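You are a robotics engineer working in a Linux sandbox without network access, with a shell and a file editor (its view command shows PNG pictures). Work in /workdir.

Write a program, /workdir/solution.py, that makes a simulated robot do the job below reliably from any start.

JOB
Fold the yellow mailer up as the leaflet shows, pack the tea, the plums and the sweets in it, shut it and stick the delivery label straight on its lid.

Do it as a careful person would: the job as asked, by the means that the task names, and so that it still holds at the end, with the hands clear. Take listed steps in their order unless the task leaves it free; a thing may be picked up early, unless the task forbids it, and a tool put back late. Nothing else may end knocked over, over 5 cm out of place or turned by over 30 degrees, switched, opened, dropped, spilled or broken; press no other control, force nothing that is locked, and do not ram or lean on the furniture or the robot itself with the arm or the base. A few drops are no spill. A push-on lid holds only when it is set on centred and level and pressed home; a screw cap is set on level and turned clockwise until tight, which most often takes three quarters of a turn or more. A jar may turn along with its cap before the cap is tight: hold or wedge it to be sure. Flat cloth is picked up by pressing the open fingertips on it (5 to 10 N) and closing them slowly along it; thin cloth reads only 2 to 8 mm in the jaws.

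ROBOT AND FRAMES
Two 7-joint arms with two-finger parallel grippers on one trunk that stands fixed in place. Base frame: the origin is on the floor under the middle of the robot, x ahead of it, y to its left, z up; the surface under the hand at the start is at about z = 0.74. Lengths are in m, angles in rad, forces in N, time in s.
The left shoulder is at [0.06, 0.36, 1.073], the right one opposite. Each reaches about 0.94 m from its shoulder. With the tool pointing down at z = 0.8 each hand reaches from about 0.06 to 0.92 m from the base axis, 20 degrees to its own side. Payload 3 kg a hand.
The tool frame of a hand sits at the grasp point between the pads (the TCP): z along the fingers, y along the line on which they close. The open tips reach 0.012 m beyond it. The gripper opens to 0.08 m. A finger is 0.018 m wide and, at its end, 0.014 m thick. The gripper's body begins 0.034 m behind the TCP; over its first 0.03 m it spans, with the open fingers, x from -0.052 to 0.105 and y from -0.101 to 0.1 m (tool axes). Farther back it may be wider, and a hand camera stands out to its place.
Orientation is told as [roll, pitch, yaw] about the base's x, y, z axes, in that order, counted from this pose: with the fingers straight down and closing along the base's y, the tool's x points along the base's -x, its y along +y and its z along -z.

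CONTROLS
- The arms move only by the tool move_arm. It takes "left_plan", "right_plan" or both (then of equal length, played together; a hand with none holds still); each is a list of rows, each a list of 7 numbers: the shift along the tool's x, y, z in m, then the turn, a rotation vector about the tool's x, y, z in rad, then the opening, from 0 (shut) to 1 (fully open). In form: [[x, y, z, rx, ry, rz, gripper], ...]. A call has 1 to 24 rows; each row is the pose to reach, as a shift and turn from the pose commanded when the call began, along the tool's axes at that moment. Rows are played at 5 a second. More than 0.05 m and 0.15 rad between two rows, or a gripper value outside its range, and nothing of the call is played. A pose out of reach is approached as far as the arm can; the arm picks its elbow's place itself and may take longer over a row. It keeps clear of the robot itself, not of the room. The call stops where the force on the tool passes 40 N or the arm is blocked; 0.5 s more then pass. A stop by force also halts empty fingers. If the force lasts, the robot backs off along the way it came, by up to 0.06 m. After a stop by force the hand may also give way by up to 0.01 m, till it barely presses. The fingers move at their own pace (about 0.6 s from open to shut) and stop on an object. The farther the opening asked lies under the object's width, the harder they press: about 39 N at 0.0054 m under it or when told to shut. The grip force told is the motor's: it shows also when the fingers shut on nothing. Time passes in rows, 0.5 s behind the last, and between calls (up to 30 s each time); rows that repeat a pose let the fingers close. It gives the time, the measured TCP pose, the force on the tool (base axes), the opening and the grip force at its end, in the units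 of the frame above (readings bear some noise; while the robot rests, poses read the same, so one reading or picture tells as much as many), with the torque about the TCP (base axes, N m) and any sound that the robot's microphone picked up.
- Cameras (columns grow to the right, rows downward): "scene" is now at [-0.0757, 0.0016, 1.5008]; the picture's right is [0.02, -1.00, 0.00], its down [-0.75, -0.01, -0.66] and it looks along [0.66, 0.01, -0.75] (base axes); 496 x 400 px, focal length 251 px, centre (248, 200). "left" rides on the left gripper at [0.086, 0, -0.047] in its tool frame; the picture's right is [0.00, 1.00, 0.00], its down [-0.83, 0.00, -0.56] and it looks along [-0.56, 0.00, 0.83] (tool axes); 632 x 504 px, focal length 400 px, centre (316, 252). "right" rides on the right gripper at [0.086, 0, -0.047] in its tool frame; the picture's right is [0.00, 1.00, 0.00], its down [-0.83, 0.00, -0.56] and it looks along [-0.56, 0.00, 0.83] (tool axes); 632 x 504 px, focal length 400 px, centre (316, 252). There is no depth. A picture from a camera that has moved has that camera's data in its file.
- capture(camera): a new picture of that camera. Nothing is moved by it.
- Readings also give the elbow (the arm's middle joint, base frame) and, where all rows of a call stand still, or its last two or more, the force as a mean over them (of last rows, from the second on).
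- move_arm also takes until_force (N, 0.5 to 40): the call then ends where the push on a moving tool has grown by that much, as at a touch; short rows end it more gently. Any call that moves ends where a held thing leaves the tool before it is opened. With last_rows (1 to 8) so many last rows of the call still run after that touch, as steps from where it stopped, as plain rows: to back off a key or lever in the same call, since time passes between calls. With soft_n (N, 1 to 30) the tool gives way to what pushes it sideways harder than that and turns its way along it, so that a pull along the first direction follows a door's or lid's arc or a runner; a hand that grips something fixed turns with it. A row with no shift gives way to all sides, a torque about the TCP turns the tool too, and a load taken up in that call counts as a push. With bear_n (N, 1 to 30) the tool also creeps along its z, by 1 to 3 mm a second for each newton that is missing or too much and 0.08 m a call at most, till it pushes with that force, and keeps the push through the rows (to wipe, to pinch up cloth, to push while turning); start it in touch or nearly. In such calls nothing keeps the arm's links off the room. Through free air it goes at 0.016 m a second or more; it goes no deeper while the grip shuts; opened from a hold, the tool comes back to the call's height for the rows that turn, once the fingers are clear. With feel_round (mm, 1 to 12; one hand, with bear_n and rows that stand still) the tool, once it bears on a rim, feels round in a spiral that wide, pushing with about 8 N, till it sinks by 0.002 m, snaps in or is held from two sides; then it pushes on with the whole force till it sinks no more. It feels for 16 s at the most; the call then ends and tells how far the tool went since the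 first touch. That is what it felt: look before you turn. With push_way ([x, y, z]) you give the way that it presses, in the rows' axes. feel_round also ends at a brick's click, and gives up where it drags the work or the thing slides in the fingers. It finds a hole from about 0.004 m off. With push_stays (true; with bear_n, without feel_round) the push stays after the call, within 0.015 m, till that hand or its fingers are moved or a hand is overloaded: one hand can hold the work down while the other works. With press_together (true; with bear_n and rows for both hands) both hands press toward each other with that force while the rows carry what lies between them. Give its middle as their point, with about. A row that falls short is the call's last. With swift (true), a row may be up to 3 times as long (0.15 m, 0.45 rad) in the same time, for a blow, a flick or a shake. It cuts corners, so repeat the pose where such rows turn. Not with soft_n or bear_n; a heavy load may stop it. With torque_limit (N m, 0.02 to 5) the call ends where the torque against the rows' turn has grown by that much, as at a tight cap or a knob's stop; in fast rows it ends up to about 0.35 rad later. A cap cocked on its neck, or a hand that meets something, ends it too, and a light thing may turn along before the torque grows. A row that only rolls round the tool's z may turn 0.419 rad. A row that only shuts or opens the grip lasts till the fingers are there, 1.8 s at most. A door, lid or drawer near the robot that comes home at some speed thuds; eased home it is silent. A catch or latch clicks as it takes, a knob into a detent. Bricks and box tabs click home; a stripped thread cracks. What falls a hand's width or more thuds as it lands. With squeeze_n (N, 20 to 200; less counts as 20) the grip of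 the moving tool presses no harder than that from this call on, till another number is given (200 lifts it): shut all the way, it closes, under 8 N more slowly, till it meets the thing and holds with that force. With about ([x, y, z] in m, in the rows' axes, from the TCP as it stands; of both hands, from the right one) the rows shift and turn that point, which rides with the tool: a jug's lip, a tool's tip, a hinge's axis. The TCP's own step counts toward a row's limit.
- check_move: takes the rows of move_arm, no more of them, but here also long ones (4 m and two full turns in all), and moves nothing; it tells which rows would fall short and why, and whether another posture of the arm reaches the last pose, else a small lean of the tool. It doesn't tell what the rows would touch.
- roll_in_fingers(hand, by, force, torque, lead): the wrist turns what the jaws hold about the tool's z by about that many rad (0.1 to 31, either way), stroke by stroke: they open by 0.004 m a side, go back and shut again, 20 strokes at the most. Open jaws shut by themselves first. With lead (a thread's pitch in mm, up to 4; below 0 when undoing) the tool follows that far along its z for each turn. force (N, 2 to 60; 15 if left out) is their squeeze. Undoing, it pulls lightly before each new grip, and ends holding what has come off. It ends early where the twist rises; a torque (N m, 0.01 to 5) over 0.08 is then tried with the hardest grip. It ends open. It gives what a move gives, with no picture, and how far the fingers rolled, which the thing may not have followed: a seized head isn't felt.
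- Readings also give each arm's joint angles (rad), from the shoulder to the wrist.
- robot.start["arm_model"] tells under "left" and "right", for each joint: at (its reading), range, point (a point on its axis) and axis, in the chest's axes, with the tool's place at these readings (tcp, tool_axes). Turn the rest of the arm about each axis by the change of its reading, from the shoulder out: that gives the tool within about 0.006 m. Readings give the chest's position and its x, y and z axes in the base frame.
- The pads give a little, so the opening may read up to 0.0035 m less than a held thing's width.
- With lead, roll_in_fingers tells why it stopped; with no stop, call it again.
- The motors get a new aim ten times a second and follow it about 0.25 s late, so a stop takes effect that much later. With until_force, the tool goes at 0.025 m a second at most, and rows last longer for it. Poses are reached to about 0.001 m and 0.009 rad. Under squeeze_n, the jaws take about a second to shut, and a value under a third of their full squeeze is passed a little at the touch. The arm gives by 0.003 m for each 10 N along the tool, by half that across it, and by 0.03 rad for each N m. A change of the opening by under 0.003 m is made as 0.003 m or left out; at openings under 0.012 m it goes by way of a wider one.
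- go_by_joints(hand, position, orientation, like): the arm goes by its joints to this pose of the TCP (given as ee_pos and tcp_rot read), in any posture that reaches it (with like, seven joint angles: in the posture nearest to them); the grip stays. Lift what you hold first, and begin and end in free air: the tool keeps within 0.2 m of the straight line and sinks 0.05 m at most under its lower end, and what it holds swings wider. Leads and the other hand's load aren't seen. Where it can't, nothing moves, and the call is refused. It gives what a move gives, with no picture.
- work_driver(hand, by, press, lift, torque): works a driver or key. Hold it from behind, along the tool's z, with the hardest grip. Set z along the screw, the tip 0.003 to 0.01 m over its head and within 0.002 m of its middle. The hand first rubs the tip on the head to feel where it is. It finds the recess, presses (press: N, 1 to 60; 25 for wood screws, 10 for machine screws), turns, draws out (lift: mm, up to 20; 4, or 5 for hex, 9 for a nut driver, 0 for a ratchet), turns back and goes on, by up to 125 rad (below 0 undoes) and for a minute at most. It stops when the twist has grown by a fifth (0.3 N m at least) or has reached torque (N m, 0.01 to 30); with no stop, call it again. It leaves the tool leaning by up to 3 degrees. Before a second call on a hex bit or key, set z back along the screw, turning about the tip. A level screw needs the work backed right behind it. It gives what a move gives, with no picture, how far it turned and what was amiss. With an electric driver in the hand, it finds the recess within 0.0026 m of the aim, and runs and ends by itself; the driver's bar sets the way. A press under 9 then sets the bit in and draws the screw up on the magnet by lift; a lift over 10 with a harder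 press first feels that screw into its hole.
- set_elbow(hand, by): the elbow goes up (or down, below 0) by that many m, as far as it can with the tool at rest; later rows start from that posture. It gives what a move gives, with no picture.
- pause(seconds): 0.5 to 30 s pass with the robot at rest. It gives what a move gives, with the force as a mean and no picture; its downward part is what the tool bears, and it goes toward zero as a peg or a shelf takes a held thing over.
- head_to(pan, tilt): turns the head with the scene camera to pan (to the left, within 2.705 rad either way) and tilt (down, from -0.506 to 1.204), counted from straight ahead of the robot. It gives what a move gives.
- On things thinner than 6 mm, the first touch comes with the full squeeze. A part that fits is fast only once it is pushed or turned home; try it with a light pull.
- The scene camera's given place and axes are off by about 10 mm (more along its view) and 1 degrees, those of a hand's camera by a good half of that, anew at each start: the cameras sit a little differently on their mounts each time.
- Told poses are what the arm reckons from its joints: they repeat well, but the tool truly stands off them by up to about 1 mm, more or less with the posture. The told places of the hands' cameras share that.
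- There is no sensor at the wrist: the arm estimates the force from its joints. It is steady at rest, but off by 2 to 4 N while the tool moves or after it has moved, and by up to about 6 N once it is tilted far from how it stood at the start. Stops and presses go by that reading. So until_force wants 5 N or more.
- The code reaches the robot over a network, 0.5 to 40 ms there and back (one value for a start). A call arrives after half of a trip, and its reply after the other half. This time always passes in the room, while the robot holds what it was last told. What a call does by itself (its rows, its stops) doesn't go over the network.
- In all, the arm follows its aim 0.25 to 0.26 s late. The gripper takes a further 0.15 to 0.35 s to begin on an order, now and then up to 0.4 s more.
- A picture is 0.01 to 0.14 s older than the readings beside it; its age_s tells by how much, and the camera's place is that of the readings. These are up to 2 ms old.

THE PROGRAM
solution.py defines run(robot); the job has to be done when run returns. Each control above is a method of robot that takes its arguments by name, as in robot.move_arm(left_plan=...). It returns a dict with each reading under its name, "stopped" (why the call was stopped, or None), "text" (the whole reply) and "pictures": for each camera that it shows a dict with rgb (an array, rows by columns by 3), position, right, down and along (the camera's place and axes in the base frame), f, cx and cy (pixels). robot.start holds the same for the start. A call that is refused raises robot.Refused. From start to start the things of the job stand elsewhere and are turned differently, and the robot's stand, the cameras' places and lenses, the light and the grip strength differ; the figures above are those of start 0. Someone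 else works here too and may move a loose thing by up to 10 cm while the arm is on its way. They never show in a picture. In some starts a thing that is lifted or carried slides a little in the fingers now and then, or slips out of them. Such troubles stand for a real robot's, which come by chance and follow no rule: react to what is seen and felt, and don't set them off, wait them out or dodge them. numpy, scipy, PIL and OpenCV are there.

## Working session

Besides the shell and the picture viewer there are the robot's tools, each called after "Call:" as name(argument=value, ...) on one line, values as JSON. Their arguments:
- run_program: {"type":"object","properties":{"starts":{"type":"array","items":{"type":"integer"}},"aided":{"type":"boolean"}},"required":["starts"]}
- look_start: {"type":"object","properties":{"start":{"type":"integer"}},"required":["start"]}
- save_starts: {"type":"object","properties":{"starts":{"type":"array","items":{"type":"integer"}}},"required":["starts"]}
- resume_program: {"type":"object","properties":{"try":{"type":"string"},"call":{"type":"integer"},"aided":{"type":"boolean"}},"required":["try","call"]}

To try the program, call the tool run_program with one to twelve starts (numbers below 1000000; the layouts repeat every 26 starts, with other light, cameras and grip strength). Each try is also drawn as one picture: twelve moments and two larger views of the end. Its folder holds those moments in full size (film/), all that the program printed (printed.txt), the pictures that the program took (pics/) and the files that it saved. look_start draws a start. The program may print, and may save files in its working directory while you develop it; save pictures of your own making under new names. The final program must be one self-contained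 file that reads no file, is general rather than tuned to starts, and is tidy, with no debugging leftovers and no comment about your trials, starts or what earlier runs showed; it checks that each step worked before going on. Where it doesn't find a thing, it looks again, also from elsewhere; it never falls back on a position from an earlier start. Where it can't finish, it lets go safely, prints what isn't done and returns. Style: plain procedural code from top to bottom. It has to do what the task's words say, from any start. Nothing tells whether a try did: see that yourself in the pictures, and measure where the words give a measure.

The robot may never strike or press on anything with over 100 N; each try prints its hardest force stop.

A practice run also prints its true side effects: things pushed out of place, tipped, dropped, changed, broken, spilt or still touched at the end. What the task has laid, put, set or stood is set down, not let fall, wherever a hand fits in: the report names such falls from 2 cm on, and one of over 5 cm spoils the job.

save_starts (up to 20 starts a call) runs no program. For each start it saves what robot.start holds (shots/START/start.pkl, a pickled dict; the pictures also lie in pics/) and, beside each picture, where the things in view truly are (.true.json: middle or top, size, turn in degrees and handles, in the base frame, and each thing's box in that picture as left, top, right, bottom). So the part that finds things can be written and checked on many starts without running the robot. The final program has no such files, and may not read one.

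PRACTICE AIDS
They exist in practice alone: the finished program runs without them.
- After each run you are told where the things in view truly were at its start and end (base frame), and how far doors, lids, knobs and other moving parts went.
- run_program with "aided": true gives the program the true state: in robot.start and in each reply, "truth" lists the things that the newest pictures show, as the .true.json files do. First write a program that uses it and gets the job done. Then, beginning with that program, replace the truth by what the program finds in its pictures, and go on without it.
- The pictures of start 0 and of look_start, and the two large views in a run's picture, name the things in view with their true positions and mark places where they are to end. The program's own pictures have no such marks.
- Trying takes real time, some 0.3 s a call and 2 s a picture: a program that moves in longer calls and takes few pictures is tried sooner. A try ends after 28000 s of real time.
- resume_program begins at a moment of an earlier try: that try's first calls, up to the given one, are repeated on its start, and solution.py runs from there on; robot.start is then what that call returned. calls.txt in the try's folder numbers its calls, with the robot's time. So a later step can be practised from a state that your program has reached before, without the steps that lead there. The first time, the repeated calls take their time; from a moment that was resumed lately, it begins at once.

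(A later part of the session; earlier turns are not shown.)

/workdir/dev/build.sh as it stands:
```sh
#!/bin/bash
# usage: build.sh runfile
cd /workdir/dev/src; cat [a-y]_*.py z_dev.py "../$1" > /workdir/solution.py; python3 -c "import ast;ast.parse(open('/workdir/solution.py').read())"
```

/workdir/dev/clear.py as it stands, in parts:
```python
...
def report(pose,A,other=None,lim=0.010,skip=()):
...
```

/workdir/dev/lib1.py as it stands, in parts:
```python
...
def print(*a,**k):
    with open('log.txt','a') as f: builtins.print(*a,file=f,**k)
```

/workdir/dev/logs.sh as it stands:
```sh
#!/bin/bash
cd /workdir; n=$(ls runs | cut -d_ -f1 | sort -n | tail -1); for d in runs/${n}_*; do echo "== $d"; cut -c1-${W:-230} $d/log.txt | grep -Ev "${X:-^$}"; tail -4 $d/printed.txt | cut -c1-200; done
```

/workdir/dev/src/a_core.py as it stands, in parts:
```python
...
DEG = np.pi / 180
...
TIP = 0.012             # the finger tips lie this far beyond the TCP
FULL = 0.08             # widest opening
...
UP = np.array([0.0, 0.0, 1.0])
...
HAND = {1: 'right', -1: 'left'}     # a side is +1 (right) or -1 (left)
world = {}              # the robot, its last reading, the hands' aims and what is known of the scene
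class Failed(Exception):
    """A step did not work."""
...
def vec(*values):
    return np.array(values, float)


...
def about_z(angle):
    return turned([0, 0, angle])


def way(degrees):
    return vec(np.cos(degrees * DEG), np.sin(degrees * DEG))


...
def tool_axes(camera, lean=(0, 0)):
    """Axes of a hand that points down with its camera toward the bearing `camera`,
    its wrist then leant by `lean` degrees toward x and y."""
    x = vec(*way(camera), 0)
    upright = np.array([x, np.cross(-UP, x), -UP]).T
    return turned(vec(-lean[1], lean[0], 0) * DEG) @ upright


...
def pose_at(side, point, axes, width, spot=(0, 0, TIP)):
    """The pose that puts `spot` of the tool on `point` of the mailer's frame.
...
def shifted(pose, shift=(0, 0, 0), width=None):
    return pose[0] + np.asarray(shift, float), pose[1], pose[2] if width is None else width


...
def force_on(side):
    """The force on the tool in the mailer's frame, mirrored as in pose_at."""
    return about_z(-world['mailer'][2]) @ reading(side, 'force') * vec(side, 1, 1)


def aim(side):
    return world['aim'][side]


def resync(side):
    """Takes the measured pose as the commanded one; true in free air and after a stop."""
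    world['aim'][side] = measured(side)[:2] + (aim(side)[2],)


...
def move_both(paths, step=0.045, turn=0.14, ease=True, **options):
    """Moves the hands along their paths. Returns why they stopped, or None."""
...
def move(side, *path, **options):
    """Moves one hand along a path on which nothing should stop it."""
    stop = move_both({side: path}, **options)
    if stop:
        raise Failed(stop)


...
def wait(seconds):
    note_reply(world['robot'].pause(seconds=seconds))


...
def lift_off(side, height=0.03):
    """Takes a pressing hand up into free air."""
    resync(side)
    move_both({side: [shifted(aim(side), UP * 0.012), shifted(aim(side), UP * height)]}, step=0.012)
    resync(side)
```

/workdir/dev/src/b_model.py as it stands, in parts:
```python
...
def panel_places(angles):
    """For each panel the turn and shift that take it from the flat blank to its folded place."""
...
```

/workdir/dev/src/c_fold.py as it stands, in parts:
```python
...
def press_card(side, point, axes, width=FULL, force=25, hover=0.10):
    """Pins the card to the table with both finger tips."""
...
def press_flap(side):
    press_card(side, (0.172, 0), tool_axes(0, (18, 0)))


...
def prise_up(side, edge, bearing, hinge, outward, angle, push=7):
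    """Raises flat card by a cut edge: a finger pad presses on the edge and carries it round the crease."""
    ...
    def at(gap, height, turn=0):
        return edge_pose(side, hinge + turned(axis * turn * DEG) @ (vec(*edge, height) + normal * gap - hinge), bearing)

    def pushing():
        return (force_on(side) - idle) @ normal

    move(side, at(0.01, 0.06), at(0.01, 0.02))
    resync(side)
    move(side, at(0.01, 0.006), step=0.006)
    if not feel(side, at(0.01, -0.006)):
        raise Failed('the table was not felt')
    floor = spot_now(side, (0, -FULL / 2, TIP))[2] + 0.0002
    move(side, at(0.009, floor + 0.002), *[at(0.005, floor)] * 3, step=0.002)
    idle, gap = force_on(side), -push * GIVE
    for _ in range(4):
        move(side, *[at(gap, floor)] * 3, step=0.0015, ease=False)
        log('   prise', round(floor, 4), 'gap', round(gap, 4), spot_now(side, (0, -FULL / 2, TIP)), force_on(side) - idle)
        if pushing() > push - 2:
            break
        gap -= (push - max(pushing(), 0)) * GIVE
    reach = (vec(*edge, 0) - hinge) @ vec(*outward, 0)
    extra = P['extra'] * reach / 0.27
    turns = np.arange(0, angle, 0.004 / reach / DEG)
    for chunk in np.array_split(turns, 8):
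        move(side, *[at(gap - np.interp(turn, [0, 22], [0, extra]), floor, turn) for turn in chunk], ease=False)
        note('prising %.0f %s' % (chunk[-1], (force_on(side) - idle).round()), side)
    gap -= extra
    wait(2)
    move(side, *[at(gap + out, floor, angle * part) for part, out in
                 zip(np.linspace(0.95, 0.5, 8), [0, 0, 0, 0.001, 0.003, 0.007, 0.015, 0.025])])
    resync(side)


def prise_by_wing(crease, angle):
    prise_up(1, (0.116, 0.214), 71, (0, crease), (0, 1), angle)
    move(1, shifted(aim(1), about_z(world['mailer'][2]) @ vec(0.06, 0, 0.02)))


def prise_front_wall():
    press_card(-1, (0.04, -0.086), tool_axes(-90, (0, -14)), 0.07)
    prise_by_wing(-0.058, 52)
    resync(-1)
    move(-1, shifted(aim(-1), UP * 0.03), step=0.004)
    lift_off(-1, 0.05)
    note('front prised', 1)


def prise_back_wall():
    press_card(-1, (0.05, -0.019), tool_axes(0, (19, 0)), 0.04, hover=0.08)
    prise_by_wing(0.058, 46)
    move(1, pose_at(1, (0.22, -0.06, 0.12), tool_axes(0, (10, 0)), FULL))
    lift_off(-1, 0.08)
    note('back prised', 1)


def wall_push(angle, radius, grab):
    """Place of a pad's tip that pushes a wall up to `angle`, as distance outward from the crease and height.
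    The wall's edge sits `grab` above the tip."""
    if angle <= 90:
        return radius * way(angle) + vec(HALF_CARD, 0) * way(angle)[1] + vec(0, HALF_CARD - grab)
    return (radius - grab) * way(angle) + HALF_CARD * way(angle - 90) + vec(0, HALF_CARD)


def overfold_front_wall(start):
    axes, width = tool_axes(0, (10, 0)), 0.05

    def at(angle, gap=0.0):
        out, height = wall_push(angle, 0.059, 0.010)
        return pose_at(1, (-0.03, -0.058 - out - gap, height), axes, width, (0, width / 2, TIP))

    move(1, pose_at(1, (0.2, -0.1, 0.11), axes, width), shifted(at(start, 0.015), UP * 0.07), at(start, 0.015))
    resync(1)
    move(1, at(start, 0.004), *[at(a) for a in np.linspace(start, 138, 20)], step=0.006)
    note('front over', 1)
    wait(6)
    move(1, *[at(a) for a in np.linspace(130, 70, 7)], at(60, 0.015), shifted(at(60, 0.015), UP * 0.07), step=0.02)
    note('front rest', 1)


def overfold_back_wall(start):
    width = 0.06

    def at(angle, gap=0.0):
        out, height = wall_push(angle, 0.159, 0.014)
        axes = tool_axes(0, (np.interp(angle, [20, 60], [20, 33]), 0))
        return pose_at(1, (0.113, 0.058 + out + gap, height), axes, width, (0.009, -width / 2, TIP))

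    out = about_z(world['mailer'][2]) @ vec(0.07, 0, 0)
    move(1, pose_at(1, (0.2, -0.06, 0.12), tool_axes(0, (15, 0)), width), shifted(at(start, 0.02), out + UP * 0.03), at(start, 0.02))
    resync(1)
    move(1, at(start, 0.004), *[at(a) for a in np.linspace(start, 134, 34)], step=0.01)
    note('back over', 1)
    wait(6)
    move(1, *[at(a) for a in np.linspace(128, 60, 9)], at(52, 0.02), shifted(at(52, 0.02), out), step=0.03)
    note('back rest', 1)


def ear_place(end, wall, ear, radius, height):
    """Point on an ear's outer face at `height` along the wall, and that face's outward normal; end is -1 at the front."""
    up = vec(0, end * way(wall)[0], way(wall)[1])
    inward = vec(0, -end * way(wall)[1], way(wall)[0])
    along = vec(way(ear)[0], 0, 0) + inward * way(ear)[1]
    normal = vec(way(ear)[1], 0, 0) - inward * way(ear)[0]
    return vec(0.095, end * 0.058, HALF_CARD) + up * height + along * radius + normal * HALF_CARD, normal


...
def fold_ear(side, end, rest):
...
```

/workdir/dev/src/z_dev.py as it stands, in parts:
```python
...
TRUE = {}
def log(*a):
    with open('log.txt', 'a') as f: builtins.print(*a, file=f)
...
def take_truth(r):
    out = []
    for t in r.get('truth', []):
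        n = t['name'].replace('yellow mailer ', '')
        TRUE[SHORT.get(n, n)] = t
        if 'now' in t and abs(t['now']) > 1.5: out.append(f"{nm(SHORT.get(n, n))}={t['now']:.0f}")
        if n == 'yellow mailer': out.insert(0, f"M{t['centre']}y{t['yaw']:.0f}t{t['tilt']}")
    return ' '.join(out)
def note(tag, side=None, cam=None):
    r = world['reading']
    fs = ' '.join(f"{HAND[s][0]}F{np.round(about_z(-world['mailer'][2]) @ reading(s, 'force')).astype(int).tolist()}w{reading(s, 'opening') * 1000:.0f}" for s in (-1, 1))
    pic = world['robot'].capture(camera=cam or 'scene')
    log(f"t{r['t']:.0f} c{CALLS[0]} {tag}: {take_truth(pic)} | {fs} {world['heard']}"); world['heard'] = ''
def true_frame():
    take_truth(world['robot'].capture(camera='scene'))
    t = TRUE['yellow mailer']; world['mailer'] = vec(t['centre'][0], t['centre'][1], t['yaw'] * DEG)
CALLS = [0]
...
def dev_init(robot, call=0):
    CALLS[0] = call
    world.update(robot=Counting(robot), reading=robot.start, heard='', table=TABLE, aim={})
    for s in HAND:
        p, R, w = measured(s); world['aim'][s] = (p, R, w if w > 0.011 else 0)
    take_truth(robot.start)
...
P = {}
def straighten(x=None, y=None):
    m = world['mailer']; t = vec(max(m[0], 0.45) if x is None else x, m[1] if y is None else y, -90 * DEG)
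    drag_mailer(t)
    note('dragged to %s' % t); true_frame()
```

```bash
cd /workdir && dev/logs.sh
```

```text
== runs/042_start33
{'extra': 0.0045}
   prise 0.001 gap -0.0028 [0.1162 0.2133 0.0017] [-0.0095  6.0033  1.2   ]
t23 c13 prising 6 [1. 7. 0.]: M[0.483, -0.07, 0.743]y-92t2 Rwin=3 front=2 lid=4 back=4 | lF[-9, -2, 25]w70 rF[0, 6, 1]w80 
t25 c15 prising 13 [2. 7. 1.]: M[0.483, -0.07, 0.747]y-92t5 Rwin=4 front=5 lid=7 back=8 | lF[-9, -2, 25]w70 rF[1, 6, 1]w80 
t27 c17 prising 19 [4. 6. 1.]: M[0.482, -0.07, 0.751]y-92t9 Rwin=5 front=9 lid=9 back=11 | lF[-9, -2, 25]w70 rF[2, 5, 1]w80 
t30 c19 prising 26 [ 0.  2. -1.]: M[0.483, -0.07, 0.742]y-92t0 | lF[-9, -2, 25]w70 rF[-1, 1, -1]w80 
t32 c21 prising 33 [-0.  1. -2.]: M[0.483, -0.07, 0.742]y-92t0 | lF[-9, -2, 25]w70 rF[-2, 0, -2]w80 
t34 c23 prising 40 [0. 2. 0.]: M[0.483, -0.07, 0.742]y-92t0 | lF[-9, -1, 24]w70 rF[-1, 1, 1]w80 
t36 c25 prising 45 [-1.  2. -1.]: M[0.483, -0.07, 0.742]y-92t0 | lF[-9, -2, 25]w70 rF[-2, 1, -1]w80 
t38 c27 prising 51 [-2.  2. -1.]: M[0.483, -0.07, 0.742]y-92t0 | lF[-9, -2, 25]w70 rF[-3, 1, 0]w80 
t48 c33 front prised: M[0.483, -0.07, 0.742]y-92t0 | lF[-1, 1, 0]w70 rF[0, -1, 0]w80 
   prise 0.0013 gap -0.0028 [0.1154 0.2136 0.0019] [ 1.27    3.7466 -1.2   ]
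   prise 0.0013 gap -0.004 [0.1156 0.2133 0.0024] [ 1.9277  4.9703 -1.1   ]
t69 c46 prising 4 [ 3.  7. -1.]: M[0.483, -0.07, 0.741]y-93t0 Rwin=2 lid=2 back=3 | lF[-5, -3, 26]w40 rF[4, 9, 0]w80 
t71 c48 prising 10 [ 1.  6. -1.]: M[0.483, -0.07, 0.741]y-93t0 Rwin=4 lid=6 back=6 | lF[-5, -3, 25]w40 rF[2, 8, 0]w80 
t72 c50 prising 16 [ 2.  5. -0.]: M[0.483, -0.07, 0.741]y-93t0 Rwin=5 lid=10 back=10 | lF[-5, -3, 26]w40 rF[3, 7, 0]w80 
t73 c52 prising 22 [2. 6. 1.]: M[0.483, -0.07, 0.741]y-93t0 Rwin=7 lid=13 back=13 | lF[-5, -3, 25]w40 rF[3, 8, 2]w80 
t75 c54 prising 28 [2. 5. 0.]: M[0.483, -0.07, 0.741]y-93t0 Rwin=7 lid=15 back=17 | lF[-5, -3, 25]w40 rF[3, 7, 1]w80 
t76 c56 prising 34 [5. 5. 1.]: M[0.483, -0.07, 0.741]y-93t0 Rwin=8 lid=18 back=21 | lF[-5, -3, 25]w40 rF[5, 7, 2]w80 
t77 c58 prising 40 [-1. -2.  0.]: M[0.483, -0.07, 0.741]y-93t0 back=3 lid=2 | lF[-5, -2, 25]w40 rF[0, 0, 1]w80 
t79 c60 prising 46 [-3. -3. -0.]: M[0.483, -0.07, 0.741]y-93t0 back=3 lid=2 | lF[-4, -2, 25]w40 rF[-2, 0, 0]w80 
t89 c66 back prised: M[0.483, -0.07, 0.742]y-93t0 back=4 lid=2 | lF[-2, 0, 0]w40 rF[-1, -1, 2]w80 
== runs/042_start59
{'extra': 0.006}
   prise 0.0013 gap -0.0028 [0.1163 0.2129 0.002 ] [ 0.2021  2.8088 -1.8   ]
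   prise 0.0013 gap -0.0045 [0.1165 0.2127 0.0022] [ 1.2618  6.8482 -2.7   ]
t24 c14 prising 6 [ 3.  7. -1.]: M[0.483, -0.07, 0.742]y-92t1 Rwin=4 lid=5 back=6 | lF[-7, -4, 26]w70 rF[3, 7, -2]w80 
t26 c16 prising 13 [5. 5. 0.]: M[0.483, -0.07, 0.745]y-92t3 Rwin=6 front=3 lid=9 back=10 | lF[-8, -5, 27]w70 rF[5, 6, 0]w80 
t28 c18 prising 19 [-0. -0.  0.]: M[0.483, -0.07, 0.742]y-92t0 | lF[-7, -4, 26]w70 rF[0, 0, 0]w80 
t30 c20 prising 26 [ 1. -2.  1.]: M[0.483, -0.07, 0.742]y-92t0 | lF[-7, -4, 26]w70 rF[1, -1, 1]w80 
t33 c22 prising 33 [ 1. -0. -1.]: M[0.483, -0.07, 0.742]y-92t0 | lF[-7, -4, 25]w70 rF[0, 0, -2]w80 
t35 c24 prising 40 [-0. -2. -1.]: M[0.483, -0.07, 0.742]y-92t0 | lF[-7, -4, 26]w70 rF[0, -2, -2]w80 
t37 c26 prising 45 [ 0. -1. -2.]: M[0.483, -0.07, 0.742]y-92t0 | lF[-5, -3, 25]w70 rF[0, -1, -2]w80 
t39 c28 prising 51 [-1. -2. -2.]: M[0.483, -0.07, 0.742]y-92t0 | lF[-5, -3, 24]w70 rF[-1, -1, -2]w80 
t49 c34 front prised: M[0.483, -0.07, 0.742]y-92t0 | lF[2, 1, -2]w70 rF[1, 0, -2]w80 
   prise 0.0014 gap -0.0028 [0.116  0.2129 0.002 ] [ 1.7767  3.5642 -0.2   ]
   prise 0.0014 gap -0.004 [0.1163 0.2126 0.0026] [ 2.1647  6.7797 -0.3   ]
t70 c47 prising 4 [ 3.  7. -1.]: M[0.483, -0.07, 0.741]y-93t0 Rwin=2 lid=2 back=3 | lF[-5, -5, 25]w40 rF[3, 8, -2]w80 
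t72 c49 prising 10 [ 3.  6. -2.]: M[0.483, -0.07, 0.741]y-93t0 Rwin=4 lid=6 back=6 | lF[-4, -5, 24]w40 rF[3, 7, -3]w80 
t73 c51 prising 16 [3. 7. 0.]: M[0.483, -0.07, 0.741]y-93t0 Rwin=5 lid=10 back=10 | lF[-5, -6, 26]w40 rF[3, 7, 0]w80 
t74 c53 prising 22 [5. 8. 1.]: M[0.483, -0.07, 0.741]y-93t0 Rwin=7 lid=13 back=13 | lF[-4, -5, 24]w40 rF[5, 8, 0]w80 
t76 c55 prising 28 [ 4.  6. -0.]: M[0.483, -0.07, 0.741]y-93t0 Rwin=8 lid=16 back=16 | lF[-4, -5, 24]w40 rF[4, 6, -1]w80 
t77 c57 prising 34 [4. 5. 0.]: M[0.483, -0.07, 0.741]y-93t0 Rwin=8 lid=20 back=20 | lF[-4, -5, 24]w40 rF[4, 6, -1]w80 
   STOP 58 stopped in row 3 (left hand): the force on the tool passed its limit at 40 N (the readings are from after the stop); the commanded pose is now the mea
FAILED stopped in row 3 (left hand): the force on the tool passed its limit at 40 N (the readings are from after the stop); the commanded pose is now the measured one
t78 c59 fail: M[0.482, -0.07, 0.741]y-93t0 back=2 lid=3 | lF[1, -1, 1]w40 rF[1, -1, 0]w80 
== runs/042_start7
{'extra': 0.003}
   prise 0.0012 gap -0.0028 [0.1157 0.2134 0.0023] [ 1.0422  4.5391 -1.7   ]
   prise 0.0012 gap -0.0037 [0.1158 0.2133 0.0028] [ 1.0724  6.5414 -1.7   ]
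t24 c14 prising 6 [ 2.  4. -1.]: M[0.483, -0.07, 0.743]y-92t2 Rwin=3 front=2 lid=4 back=4 | lF[-6, -3, 25]w70 rF[2, 6, -2]w80 
t26 c16 prising 13 [ 2.  6. -2.]: M[0.483, -0.07, 0.747]y-92t5 Rwin=4 front=5 lid=7 back=8 | lF[-5, -2, 25]w70 rF[2, 7, -2]w80 
t28 c18 prising 19 [-1. -1. -2.]: M[0.483, -0.07, 0.742]y-92t0 | lF[-5, -2, 24]w70 rF[-1, 1, -3]w80 
t30 c20 prising 26 [-0. -0. -2.]: M[0.483, -0.07, 0.742]y-92t0 | lF[-5, -2, 25]w70 rF[0, 2, -2]w80 
t32 c22 prising 33 [ 1. -1. -2.]: M[0.483, -0.07, 0.742]y-92t0 | lF[-5, -2, 24]w70 rF[1, 1, -2]w80 
t35 c24 prising 40 [-0. -0. -2.]: M[0.483, -0.07, 0.742]y-92t0 | lF[-5, -2, 25]w70 rF[0, 1, -2]w80 
t36 c26 prising 45 [ 0. -1. -2.]: M[0.483, -0.07, 0.742]y-92t0 | lF[-5, -2, 25]w70 rF[0, 0, -2]w80 
t38 c28 prising 51 [-1.  1. -1.]: M[0.483, -0.07, 0.742]y-92t0 | lF[-5, -2, 25]w70 rF[-1, 3, -1]w80 
t48 c34 front prised: M[0.483, -0.07, 0.742]y-92t0 | lF[0, 1, -1]w70 rF[-1, 1, -1]w80 
   prise 0.0012 gap -0.0028 [0.1159 0.2133 0.0015] [ 0.3636  3.9151 -2.2   ]
   prise 0.0012 gap -0.0041 [0.1162 0.2128 0.0016] [ 1.7278  4.9633 -2.8   ]
t70 c47 prising 4 [ 3.  7. -2.]: M[0.483, -0.07, 0.741]y-92t0 Rwin=3 lid=2 back=3 | lF[-5, -4, 26]w40 rF[5, 10, -1]w80 
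t71 c49 prising 10 [ 3.  7. -3.]: M[0.483, -0.07, 0.741]y-93t0 Rwin=5 lid=6 back=6 | lF[-6, -5, 26]w40 rF[5, 10, -2]w80 
t72 c51 prising 16 [ 2.  6. -3.]: M[0.483, -0.07, 0.741]y-93t0 Rwin=6 lid=9 back=10 | lF[-5, -5, 26]w40 rF[5, 9, -2]w80 
t74 c53 prising 22 [ 2.  5. -2.]: M[0.483, -0.07, 0.741]y-93t0 Rwin=7 lid=13 back=13 | lF[-5, -5, 26]w40 rF[4, 8, -1]w80 
t75 c55 prising 28 [ 4.  5. -1.]: M[0.483, -0.07, 0.741]y-93t0 Rwin=8 lid=16 back=16 | lF[-5, -4, 26]w40 rF[6, 8, 0]w80 
t76 c57 prising 34 [-3. -1. -1.]: M[0.483, -0.07, 0.741]y-93t0 back=3 | lF[-6, -6, 28]w40 rF[-1, 2, 0]w80 
t78 c59 prising 40 [-2. -1. -2.]: M[0.483, -0.07, 0.741]y-93t0 back=3 | lF[-5, -4, 26]w40 rF[1, 2, -1]w80 
t79 c61 prising 46 [-1. -1. -3.]: M[0.483, -0.07, 0.741]y-93t0 back=3 | lF[-5, -4, 26]w40 rF[1, 2, -2]w80 
t89 c67 back prised: M[0.483, -0.07, 0.744]y-92t2 back=3 lid=2 | lF[1, -1, -2]w40 rF[0, 1, -2]w80 
```

```bash
cd /workdir
python3 - <<'E'
s=open('dev/src/c_fold.py').read()
a=s.index("    extra = P['extra']"); b=s.index("def wall_push(")
s=s[:a]+'''    turns = np.arange(0, angle, 0.004 / reach / DEG)
    stop = move_both({side: [at(gap - np.interp(turn, [0, 20], [0, P.get('extra', 0.0015)]), floor, turn) for turn in turns]}, ease=False)
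    note('prised %s' % (force_on(side) - idle).round(), side)
    if not stop:
        wait(3)
    move(side, *[at(gap + out, floor, angle * part) for part, out in zip([0.85, 0.7, 0.55, 0.45, 0.4], [0, 0.001, 0.004, 0.01, 0.02])])
    resync(side)
    return floor


def wing_stroke(angles, crease, top, floor=0.0012):
    """Poses in which the right hand's rear pad carries the lid wing round the front or the back crease."""
    stroke, rest = [], angles.get(crease, 0)
    for angle in np.concatenate([np.arange(rest, rest + 12, 1.5), np.arange(rest + 12, top + 1, 3)]):
        strain = min(1, (angle - rest) / 12)
        bent = dict(angles)
        for name, give in ({'back': 8, 'lid': 5} if crease == 'front' else {'lid': 8}).items():
            bent[name] = bent.get(name, 0) + give * strain
        bent[crease] = angle
        places = panel_places(bent)
        ground, origin = places['front'] if crease == 'front' else places['base']
        axes, shift = places['wing', 1]
        edge, along = ground.T @ (axes @ vec(0.110, 0.216, 0) + shift - origin), ground.T @ axes[:, 1]
        if not stroke:
            grab, low = np.clip(edge[2] - floor, 0, 0.012), edge[2]
        slope = np.arctan2(along[2], along[1]) / DEG
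        tip = edge[2] - grab - floor
        ramp = min(np.interp(tip, [0, 0.012], [3, 18]), np.interp(slope, [45, 85], [18, 0]))
        lean = min(np.interp(tip, [0.003, 0.05], [0, 22]), np.interp(slope, [15, 60], [10, 33]))
        bearing = np.interp(slope, [35, 80], [71, 90])
        tool = tool_axes(bearing - 90, ramp * way(bearing) + vec(lean, 0))
        reach = grab + np.interp(slope, [40, 100], [0, 0.016 - grab])
        point = edge - reach * vec(0, *way(max(slope, 90 - ramp))) - vec(0, 0.001 + 0.001 * strain, 0)
        stroke.append((pose_at(1, point, tool, FULL, (0, -FULL / 2, TIP)), bent))
    return stroke


def sweep_wing(angles, crease, top, dwell=4):
    path = [pose for pose, _ in wing_stroke(angles, crease, top)]
    frame = about_z(world['mailer'][2])
    back, out = frame @ vec(0.004, 0.012, 0), frame @ vec(0.06, 0, 0)
    move(1, shifted(path[0], back + out + UP * 0.04), shifted(path[0], back + UP * 0.015))
    resync(1)
    move(1, shifted(path[0], back), path[0], step=0.005)
    move(1, *path[:9], ease=False)
    note('%s strained' % crease, 1)
    move(1, *path[9:], ease=False)
    note('%s over' % crease, 1)
    wait(dwell)
    free = 8 + max(0, int((0.42 * top - angles.get(crease, 0) - 12) / 3))
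    move(1, *path[-2:free:-2], shifted(path[free], back), shifted(path[free], back * 2 + out + UP * 0.02))
    resync(1)


def raise_back_wall():
    press_card(-1, (0.05, -0.019), tool_axes(0, (19, 0)), 0.04, 20)
    prise_up(1, (0.116, 0.214), 71, (0, 0.058), (0, 1), 34, 6)
    note('back prised', 1)
    sweep_wing(angles_now(), 'back', 50)
    lift_off(-1, 0.08)
    note('back raised', 1)


def raise_front_wall():
    press_card(-1, (0.04, -0.086), tool_axes(-90, (0, -14)), 0.07, 22)
    note('front held')
    sweep_wing(angles_now(), 'front', 56)
    resync(-1)
    move(-1, shifted(aim(-1), UP * 0.03), step=0.004)
    lift_off(-1, 0.05)
    note('front raised', 1)


'''+s[b:]
a=s.index("def overfold_back_wall"); b=s.index("def ear_place(")
s=s[:a]+s[b:]
s=s.replace("press_card(side, (0.172, 0)","press_card(side, (0.18, 0)").replace("(-0.03, -0.058 - out - gap","(-0.035, -0.058 - out - gap")
open('dev/src/c_fold.py','w').write(s)
E
cat >> dev/src/z_dev.py <<'E'
def angles_now():
    for cam in ('left', 'right'): take_truth(world['robot'].capture(camera=cam))
    return {k: t['now'] for k, t in TRUE.items() if 'now' in t}
E
cat > /tmp/c1.py <<'E'
exec(open('/workdir/dev/clear.py').read())
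hold=pose_at(-1,(0.05,-0.019,0.003),tool_axes(0,(19,0)),0.04)
for pose,A in wing_stroke({'back':3,'lid':1},'back',50)[::4]: print(round(A['back']),report(pose,A,hold,0.012))
hold=pose_at(-1,(0.04,-0.086,0.003),tool_axes(-90,(0,-14)),0.07)
for pose,A in wing_stroke({'back':20,'lid':1},'front',56)[::4]:
    R,t=panel_places(A)['front']; f=lambda P:(R@P[0]+t,R@P[1],P[2])
    print(round(A['front']),report(f(pose),A,f(hold),0.015).replace('table','x'),'||',report(f(hold),A,None,0.012))
hold=pose_at(-1,(0.18,0,0.003),tool_axes(0,(18,0)),0.08)
for pose,A in wing_stroke({'back':22,'lid':1,'front':72},'back',126)[::5]: print(round(A['back']),report(pose,A,hold,0.012),'||',report(hold,A,None,0.012)[:40])
E
python3 /tmp/c1.py
```

```text
3 f+/back 4; f+/lid -1; f+/Rbe 8; f+/Rwin -1; f-/Rwin -0
9 f-/Rwin -1
15 f-/Rwin -1
27 f-/Rwin -1
39 f-/Rwin -1
0 f-/Rwin -1 || f+/front -1; f+/Lfe 5; f-/front -1
6 f-/Rwin -1 || f+/front -1; f+/Lfe 5; f-/front -1
12 f-/lid 14; f-/Rwin -1 || f+/front -1; f+/Lfe 5; f-/front -1
24 f-/lid 13; f-/Rwin -1 || f+/front -1; f+/Lfe 5; f-/front -1
36 f-/lid 13; f-/Rwin -1 || f+/front -1; f+/Lfe 5; f-/front -1
48 f-/lid 13; f-/Rwin -1 || f+/front -1; f+/Lfe 5; f-/front -1
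22 f-/Rwin -1 || f+/Lout 12; f+/Ltop 5; f+/Linn -1; f-/Lo
30 f-/Rwin -1 || f+/Lout 12; f+/Ltop 5; f+/Linn -1; f-/Lo
40 f-/Rwin -1 || f+/Lout 12; f+/Ltop 5; f+/Linn -1; f-/Lo
55 f-/Rwin -1 || f+/Lout 12; f+/Ltop 5; f+/Linn -1; f-/Lo
70 f-/Rwin -1 || f+/Lout 12; f+/Ltop 5; f+/Linn -1; f-/Lo
85 f-/Rwin -1 || f+/Lout 12; f+/Ltop 5; f+/Linn -1; f-/Lo
100 block/tuck 4; f-/Rwin -1 || f+/Lout 12; f+/Ltop 5; f+/Linn -1; f-/Lo
115 block/tuck 9; f-/Rwin -0 || f+/Lout 12; f+/Ltop 5; f+/Linn -1; f-/Lo
```

```bash
cd /workdir && python3 - <<'E'
s=open('dev/src/c_fold.py').read()
s=s.replace("def wing_stroke(angles, crease, top, floor=0.0012):","def wing_stroke(angles, crease, top):")
s=s.replace("grab, low = np.clip(edge[2] - floor, 0, 0.012), edge[2]","grab = min(0.65 * edge[2] - 0.0005, 0.012)")
s=s.replace("tip = edge[2] - grab - floor","tip = edge[2] - grab")
s=s.replace("np.interp(tip, [0, 0.012], [3, 18])","np.interp(tip, [0.004, 0.015], [6, 18])")
s=s.replace("min(np.interp(tip, [0.003, 0.05], [0, 22]), np.interp(slope, [15, 60], [10, 33]))","np.interp(tip, [0.006, 0.05], [0, 1]) * np.interp(slope, [15, 60, 100], [12, 30, 38])")
open('dev/src/c_fold.py','w').write(s)
E
python3 /tmp/c1.py | cut -c1-100 | grep -v '^[0-9]* f-/Rwin -[01]\( ||.*\)\?$'
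cat > dev/r1.py <<'E'

def run(robot):
    dev_init(robot); true_frame()
    try:
        move_both({s: [pose_at(s, (0.24, -0.04, 0.16), about_z(-90 * DEG - world['mailer'][2]) @ tool_axes(0), 0)] for s in HAND})
        if abs(world['mailer'][2] / DEG + 90) > 5 or world['mailer'][0] < 0.42: straighten()
        move_both({1: [pose_at(1, (0.2, 0.15, 0.1), tool_axes(0), FULL)], -1: [pose_at(-1, (0.15, -0.04, 0.1), tool_axes(0), FULL)]})
        raise_back_wall(); true_frame()
        raise_front_wall(); true_frame()
        log('CALL', CALLS[0])
        press_flap(-1)
        overfold_front_wall(angles_now()['front']); true_frame()
        sweep_wing(angles_now(), 'back', 127, 6); note('back rest'); true_frame()
        log('CALL', CALLS[0])
        move(1, pose_at(1, (0.22, 0.06, 0.12), tool_axes(0, (30, 0)), FULL))
        fold_ear(1, 1, 72)
        fold_ear(1, -1, 72)
        log('CALL', CALLS[0])
    except Failed as e:
        log('FAILED', e); note('fail')
E
dev/build.sh r1.py
```

```text
3 f+/back 9; f+/lid 5; f+/Rbe 12; f+/Rwin 5; f-/Rwin -0
12 f-/lid 14; f-/Rwin -1 || f+/front -1; f+/Lfe 5; f-/front -1
24 f-/lid 14; f-/Rwin -1 || f+/front -1; f+/Lfe 5; f-/front -1
36 f-/lid 14; f-/Rwin -1 || f+/front -1; f+/Lfe 5; f-/front -1
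48 f-/lid 14; f-/Rwin -1 || f+/front -1; f+/Lfe 5; f-/front -1
```

Call:
run_program(starts=[7,13], aided=true)

```text
start 7: the program ran to its end; ended at 95 s after 59 calls; force stops 1, the hardest at 60 N; side effects: order box front is still touched; order box left inner is still touched; picture: runs/043_start7/film.png
truly, at the start (base frame, m): yellow mailer middle [0.483, -0.07, 0.741], turned -92.0 degrees; tea middle [0.6, 0.191, 0.752], turned 150.0 degrees; yellow mailer inside top [0.487, -0.07, 0.743], turned -92.0 degrees; plums middle [0.604, 0.305, 0.751], turned 93.0 degrees; sweets middle [0.434, 0.243, 0.749], turned 127.0 degrees; delivery label middle [0.54, -0.504, 0.815], turned -68.0 degrees; yellow mailer right lid wing middle [0.654, -0.186, 0.741], turned to 0.0 degrees (shut 90.0, open 0.0); yellow mailer right back ear middle [0.565, -0.193, 0.741], turned to 0.0 degrees (shut 90.0, open 0.0); yellow mailer lid middle [0.657, -0.076, 0.741], turned to -0.0 degrees (shut 90.0, open 0.0); yellow mailer back wall middle [0.571, -0.073, 0.741], turned to -0.0 degrees (shut 90.0, open 0.0); yellow mailer right outer wall middle [0.478, -0.199, 0.741], turned to -0.0 degrees (shut 90.0, open 0.0); yellow mailer tuck flap middle [0.74, -0.08, 0.741], turned to -0.0 degrees (shut 90.0, open 0.0); yellow mailer right inner wall middle [0.475, -0.266, 0.741], turned to 0.0 degrees (shut 90.0, open 0.0); yellow mailer left inner wall middle [0.491, 0.126, 0.741], turned to 0.0 degrees (shut 90.0, open 0.0); yellow mailer left lid wing middle [0.662, 0.033, 0.741], turned to 0.0 degrees (shut 90.0, open 0.0); yellow mailer left wall top middle [0.489, 0.093, 0.741], turned to 0.0 degrees (shut 90.0, open 0.0)
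truly, at the end (base frame, m): yellow mailer middle [0.486, -0.07, 0.742], turned -92.0 degrees; yellow mailer inside top [0.49, -0.07, 0.743], turned -92.0 degrees; sweets middle [0.434, 0.243, 0.749], turned 127.0 degrees; delivery label middle [0.54, -0.504, 0.815], turned -68.0 degrees; yellow mailer left inner wall middle [0.494, 0.126, 0.741], turned to 0.1 degrees (shut 90.0, open 0.0); yellow mailer left wall top middle [0.492, 0.092, 0.742], turned to -0.1 degrees (shut 90.0, open 0.0); yellow mailer front wall middle [0.398, -0.067, 0.742], turned to 0.0 degrees (shut 90.0, open 0.0); yellow mailer left outer wall middle [0.491, 0.059, 0.742], turned to 0.0 degrees (shut 90.0, open 0.0); yellow mailer left front ear middle [0.404, 0.054, 0.742], turned to 0.1 degrees (shut 90.0, open 0.0); yellow mailer left back ear middle [0.576, 0.046, 0.75], turned to -0.0 degrees (shut 90.0, open 0.0); yellow mailer right front ear middle [0.394, -0.187, 0.742], turned to 0.0 degrees (shut 90.0, open 0.0); yellow mailer left lid wing middle [0.661, 0.032, 0.773], turned to -0.1 degrees (shut 90.0, open 0.0); yellow mailer right outer wall middle [0.48, -0.199, 0.742], turned to 0.4 degrees (shut 90.0, open 0.0); yellow mailer back wall middle [0.572, -0.074, 0.75], turned to 16.5 degrees (shut 90.0, open 0.0); yellow mailer right wall top middle [0.479, -0.233, 0.742], turned to -0.0 degrees (shut 90.0, open 0.0); yellow mailer right back ear middle [0.566, -0.194, 0.75], turned to -0.0 degrees (shut 90.0, open 0.0)
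truly, parts that move: yellow mailer right lid wing turns from 90 (shut) to 0 (open) degrees: 0 at the start, 0 to 3.7 on the way, 1 at the end; yellow mailer right back ear turns from 90 (shut) to 0 (open) degrees: 0 at the start, 0 to 0 on the way, -0 at the end; yellow mailer lid turns from 90 (shut) to 0 (open) degrees: -0 at the start, -0.1 to 10.9 on the way, 3.6 at the end; yellow mailer back wall turns from 90 (shut) to 0 (open) degrees: -0 at the start, -0 to 47.5 on the way, 16.5 at the end; yellow mailer right outer wall turns from 90 (shut) to 0 (open) degrees: -0 at the start, -0 to 0.5 on the way, 0.4 at the end; yellow mailer tuck flap turns from 90 (shut) to 0 (open) degrees: -0 at the start, -0.4 to -0 on the way, -0.4 at the end; yellow mailer right inner wall turns from 90 (shut) to 0 (open) degrees: 0 at the start, 0 to 0 on the way, -0 at the end; yellow mailer left inner wall turns from 90 (shut) to 0 (open) degrees: 0 at the start, 0 to 0.2 on the way, 0.1 at the end

start 13: the program ran to its end; ended at 114 s after 68 calls; force stops 1, the hardest at 45 N; side effects: order box front is still touched; order box left inner is still touched; picture: runs/043_start13/film.png
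truly, at the start (base frame, m): yellow mailer middle [0.51, 0.083, 0.741], turned -41.0 degrees; tea middle [0.64, 0.419, 0.752], turned 91.0 degrees; yellow mailer inside top [0.512, 0.086, 0.743], turned -41.0 degrees; plums middle [0.429, 0.463, 0.751], turned -69.0 degrees; sweets middle [0.723, 0.489, 0.749], turned -166.0 degrees; delivery label middle [0.455, -0.315, 0.815], turned -72.0 degrees; yellow mailer front wall middle [0.452, 0.017, 0.741], turned to 0.0 degrees (shut 90.0, open 0.0); yellow mailer right front ear middle [0.543, -0.062, 0.741], turned to -0.0 degrees (shut 90.0, open 0.0); yellow mailer right outer wall middle [0.607, -0.002, 0.741], turned to -0.0 degrees (shut 90.0, open 0.0); yellow mailer right wall top middle [0.632, -0.025, 0.741], turned to 0.0 degrees (shut 90.0, open 0.0); yellow mailer back wall middle [0.568, 0.149, 0.741], turned to -0.0 degrees (shut 90.0, open 0.0); yellow mailer right back ear middle [0.657, 0.068, 0.741], turned to 0.0 degrees (shut 90.0, open 0.0); yellow mailer right inner wall middle [0.657, -0.047, 0.741], turned to 0.0 degrees (shut 90.0, open 0.0); yellow mailer left front ear middle [0.362, 0.097, 0.741], turned to -0.0 degrees (shut 90.0, open 0.0); yellow mailer left outer wall middle [0.413, 0.168, 0.741], turned to -0.0 degrees (shut 90.0, open 0.0); yellow mailer left back ear middle [0.477, 0.228, 0.741], turned to 0.0 degrees (shut 90.0, open 0.0)
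truly, at the end (base frame, m): yellow mailer middle [0.517, 0.092, 0.742], turned -89.0 degrees; yellow mailer inside top [0.521, 0.092, 0.743], turned -89.0 degrees; plums middle [0.429, 0.463, 0.751], turned -69.0 degrees; delivery label middle [0.455, -0.315, 0.815], turned -72.0 degrees; yellow mailer left inner wall middle [0.514, 0.288, 0.741], turned to 0.1 degrees (shut 90.0, open 0.0); yellow mailer left wall top middle [0.515, 0.255, 0.742], turned to -0.1 degrees (shut 90.0, open 0.0); yellow mailer front wall middle [0.43, 0.09, 0.742], turned to -0.0 degrees (shut 90.0, open 0.0); yellow mailer left outer wall middle [0.515, 0.221, 0.742], turned to 0.0 degrees (shut 90.0, open 0.0); yellow mailer left front ear middle [0.429, 0.211, 0.742], turned to 0.0 degrees (shut 90.0, open 0.0); yellow mailer left back ear middle [0.602, 0.214, 0.742], turned to 0.0 degrees (shut 90.0, open 0.0); yellow mailer right front ear middle [0.433, -0.03, 0.742], turned to 0.0 degrees (shut 90.0, open 0.0); yellow mailer left lid wing middle [0.691, 0.204, 0.742], turned to -0.1 degrees (shut 90.0, open 0.0); yellow mailer right outer wall middle [0.52, -0.037, 0.742], turned to 0.0 degrees (shut 90.0, open 0.0); yellow mailer back wall middle [0.606, 0.093, 0.742], turned to -0.0 degrees (shut 90.0, open 0.0); yellow mailer right inner wall middle [0.521, -0.104, 0.742], turned to -0.0 degrees (shut 90.0, open 0.0); yellow mailer lid middle [0.692, 0.095, 0.742], turned to 0.2 degrees (shut 90.0, open 0.0)
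truly, parts that move: yellow mailer front wall turns from 90 (shut) to 0 (open) degrees: 0 at the start, 0 to 0.1 on the way, -0 at the end; yellow mailer right front ear turns from 90 (shut) to 0 (open) degrees: -0 at the start, -0 to -0 on the way, 0 at the end; yellow mailer right outer wall turns from 90 (shut) to 0 (open) degrees: -0 at the start, -0 to -0 on the way, 0 at the end; yellow mailer right wall top turns from 90 (shut) to 0 (open) degrees: 0 at the start, 0 to 0 on the way, 0 at the end; yellow mailer back wall turns from 90 (shut) to 0 (open) degrees: -0 at the start, -0.3 to -0 on the way, -0 at the end; yellow mailer right back ear turns from 90 (shut) to 0 (open) degrees: 0 at the start, 0 to 0 on the way, 0 at the end; yellow mailer right inner wall turns from 90 (shut) to 0 (open) degrees: 0 at the start, 0 to 0 on the way, -0 at the end; yellow mailer left front ear turns from 90 (shut) to 0 (open) degrees: -0 at the start, -0 to -0 on the way, 0 at the end
```

```bash
cd /workdir && dev/logs.sh
```

```text
== runs/043_start13
t21 c10 dragged to [ 0.51    0.083  -1.5708]: M[0.515, 0.09, 0.742]y-89t0 | lF[1, 1, 0]w0 rF[0, 1, 1]w0 
   prise 0.001 gap -0.0024 [0.1154 0.2131 0.0008] [2.3363 2.0595 1.1   ]
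   prise 0.001 gap -0.0037 [0.1157 0.2124 0.0009] [ 3.0676  3.847  -0.7   ]
t46 c24 prised [-0. -2.  1.]: M[0.514, 0.09, 0.741]y-89t0 | lF[-1, -3, 20]w40 rF[0, 0, 1]w80 
t52 c27 back prised: M[0.514, 0.09, 0.741]y-89t0 | lF[-1, -3, 20]w40 rF[0, 0, 0]w80 
t58 c33 back strained: M[0.514, 0.09, 0.741]y-89t0 | lF[-2, -5, 20]w40 rF[-1, 0, 1]w80 
t60 c35 back over: M[0.514, 0.09, 0.741]y-89t0 | lF[-2, -4, 20]w40 rF[0, 0, 1]w80 
t69 c39 back raised: M[0.514, 0.09, 0.742]y-89t0 | lF[-1, 0, 0]w40 rF[-1, -1, 2]w80 
t79 c45 front held: M[0.514, 0.09, 0.742]y-89t0 | lF[-4, -4, 20]w70 rF[0, 0, 1]w80 
t85 c51 front strained: M[0.514, 0.09, 0.742]y-89t0 | lF[-5, -4, 23]w70 rF[1, -1, 1]w80 
t89 c53 front over: M[0.514, 0.09, 0.742]y-89t0 | lF[-5, -5, 23]w70 rF[-2, -1, 1]w80 
t100 c58 front raised: M[0.514, 0.09, 0.742]y-89t0 | lF[-1, -1, 0]w70 rF[0, -1, 2]w80 
CALL 59
   STOP 67 stopped in row 2 (right hand): the force on the tool passed its limit at 45 N (the readings are from after the stop); the commanded pose is now the me
FAILED stopped in row 2 (right hand): the force on the tool passed its limit at 45 N (the readings are from after the stop); the commanded pose is now the measured one
t114 c68 fail: M[0.517, 0.092, 0.742]y-89t0 | lF[-1, -2, 6]w80 rF[-2, 2, 3]w50 
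== runs/043_start7
   prise 0.0011 gap -0.0024 [0.116  0.2135 0.0017] [2.5112 2.5892 0.2   ]
   prise 0.0011 gap -0.0035 [0.1165 0.213  0.0019] [ 2.6203  5.1946 -0.5   ]
t29 c15 prised [ 3. -1. -3.]: M[0.483, -0.07, 0.741]y-93t0 | lF[-4, -6, 19]w40 rF[1, 1, -3]w80 
t34 c18 back prised: M[0.483, -0.07, 0.741]y-92t0 | lF[-3, -6, 19]w40 rF[0, 0, -1]w80 
t40 c24 back strained: M[0.483, -0.07, 0.741]y-93t0 Rwin=2 lid=8 back=13 | lF[-3, -6, 18]w40 rF[-1, 3, -2]w80 
t42 c26 back over: M[0.483, -0.07, 0.741]y-93t0 Rwin=4 back=47 lid=11 | lF[-3, -6, 18]w40 rF[-1, 4, -1]w80 
t52 c30 back raised: M[0.483, -0.07, 0.742]y-93t0 back=21 | lF[0, 0, -3]w40 rF[-2, 0, -1]w80 
t61 c36 front held: M[0.483, -0.07, 0.742]y-93t0 back=19 | lF[-6, -3, 20]w70 rF[-1, 2, 1]w80 
t67 c42 front strained: M[0.482, -0.07, 0.748]y-93t7 front=7 Rwin=3 lid=4 back=35 | lF[-7, -3, 22]w70 rF[0, 3, -1]w80 
t70 c44 front over: M[0.483, -0.07, 0.742]y-93t0 back=16 | lF[-7, -3, 22]w70 rF[0, 3, 1]w80 
t81 c49 front raised: M[0.483, -0.07, 0.742]y-93t0 back=16 | lF[0, 0, -2]w70 rF[-3, 2, 0]w80 
CALL 50
   STOP 58 stopped in row 2 (right hand): the force on the tool passed its limit at 60 N (the readings are from after the stop); the commanded pose is now the me
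FAILED stopped in row 2 (right hand): the force on the tool passed its limit at 60 N (the readings are from after the stop); the commanded pose is now the measured one
t94 c59 fail: M[0.486, -0.07, 0.742]y-92t0 back=16 | lF[-2, 1, 1]w80 rF[-1, 1, 0]w50 
```

```bash
cd /workdir
python3 - <<'E'
s=open('dev/src/c_fold.py').read()
s=s.replace("[2] + 0.0002\n","[2] + 0.0005\n")
s=s.replace("{'back': 8, 'lid': 5}","{'back': 22, 'lid': 5}").replace("0.65 * edge[2] - 0.0005, 0.012)","0.65 * edge[2] - 0.0005, 0.016)")
s=s.replace("""    stop = move_both({side: [at(gap - np.interp(turn, [0, 20], [0, P.get('extra', 0.0015)]), floor, turn) for turn in turns]}, ease=False)
    note('prised %s' % (force_on(side) - idle).round(), side)
""","""    for chunk in np.array_split(turns, 5):
        stop = move_both({side: [at(gap - np.interp(turn, [0, 5, 20], [0, 0.0015, 0.0025]), floor, turn) for turn in chunk]}, ease=False)
        note('prised %.0f %s' % (chunk[-1], (force_on(side) - idle).round()), side)
""")
s=s.replace("0.04, 20)\n    prise_up(1, (0.116, 0.214), 71, (0, 0.058), (0, 1), 34, 6)","0.04, 22)\n    prise_up(1, (0.116, 0.214), 71, (0, 0.058), (0, 1), 30, 7)")
s=s.replace("    sweep_wing(angles_now(), 'back', 50)","    log('back', angles_now()['back'], TRUE['lid']['now'])\n    sweep_wing(angles_now(), 'back', 50)")
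s=s.replace("    sweep_wing(angles_now(), 'front', 56)","    if angles_now()['back'] < 10: raise Failed('back low')\n    sweep_wing(angles_now(), 'front', 56)")
s=s.replace("def overfold_front_wall(start):\n","def overfold_front_wall(start):\n    if start < 12: raise Failed('front low')\n")
open('dev/src/c_fold.py','w').write(s)
E
python3 /tmp/c1.py | cut -c1-140 | grep -v '^[0-9]* f-/Rwin -[01]\( ||.*\)\?$'; dev/build.sh r1.py
```

```text
3 f+/back 9; f+/lid 5; f+/Rbe 12; f+/Rwin 5; f-/Rwin -0
12 f-/lid 14; f-/Rwin -1 || f+/front -1; f+/Lfe 5; f-/front -1
24 f-/lid 14; f-/Rwin -1 || f+/front -1; f+/Lfe 5; f-/front -1
36 f-/lid 14; f-/Rwin -1 || f+/front -1; f+/Lfe 5; f-/front -1
48 f-/lid 14; f-/Rwin -1 || f+/front -1; f+/Lfe 5; f-/front -1
```

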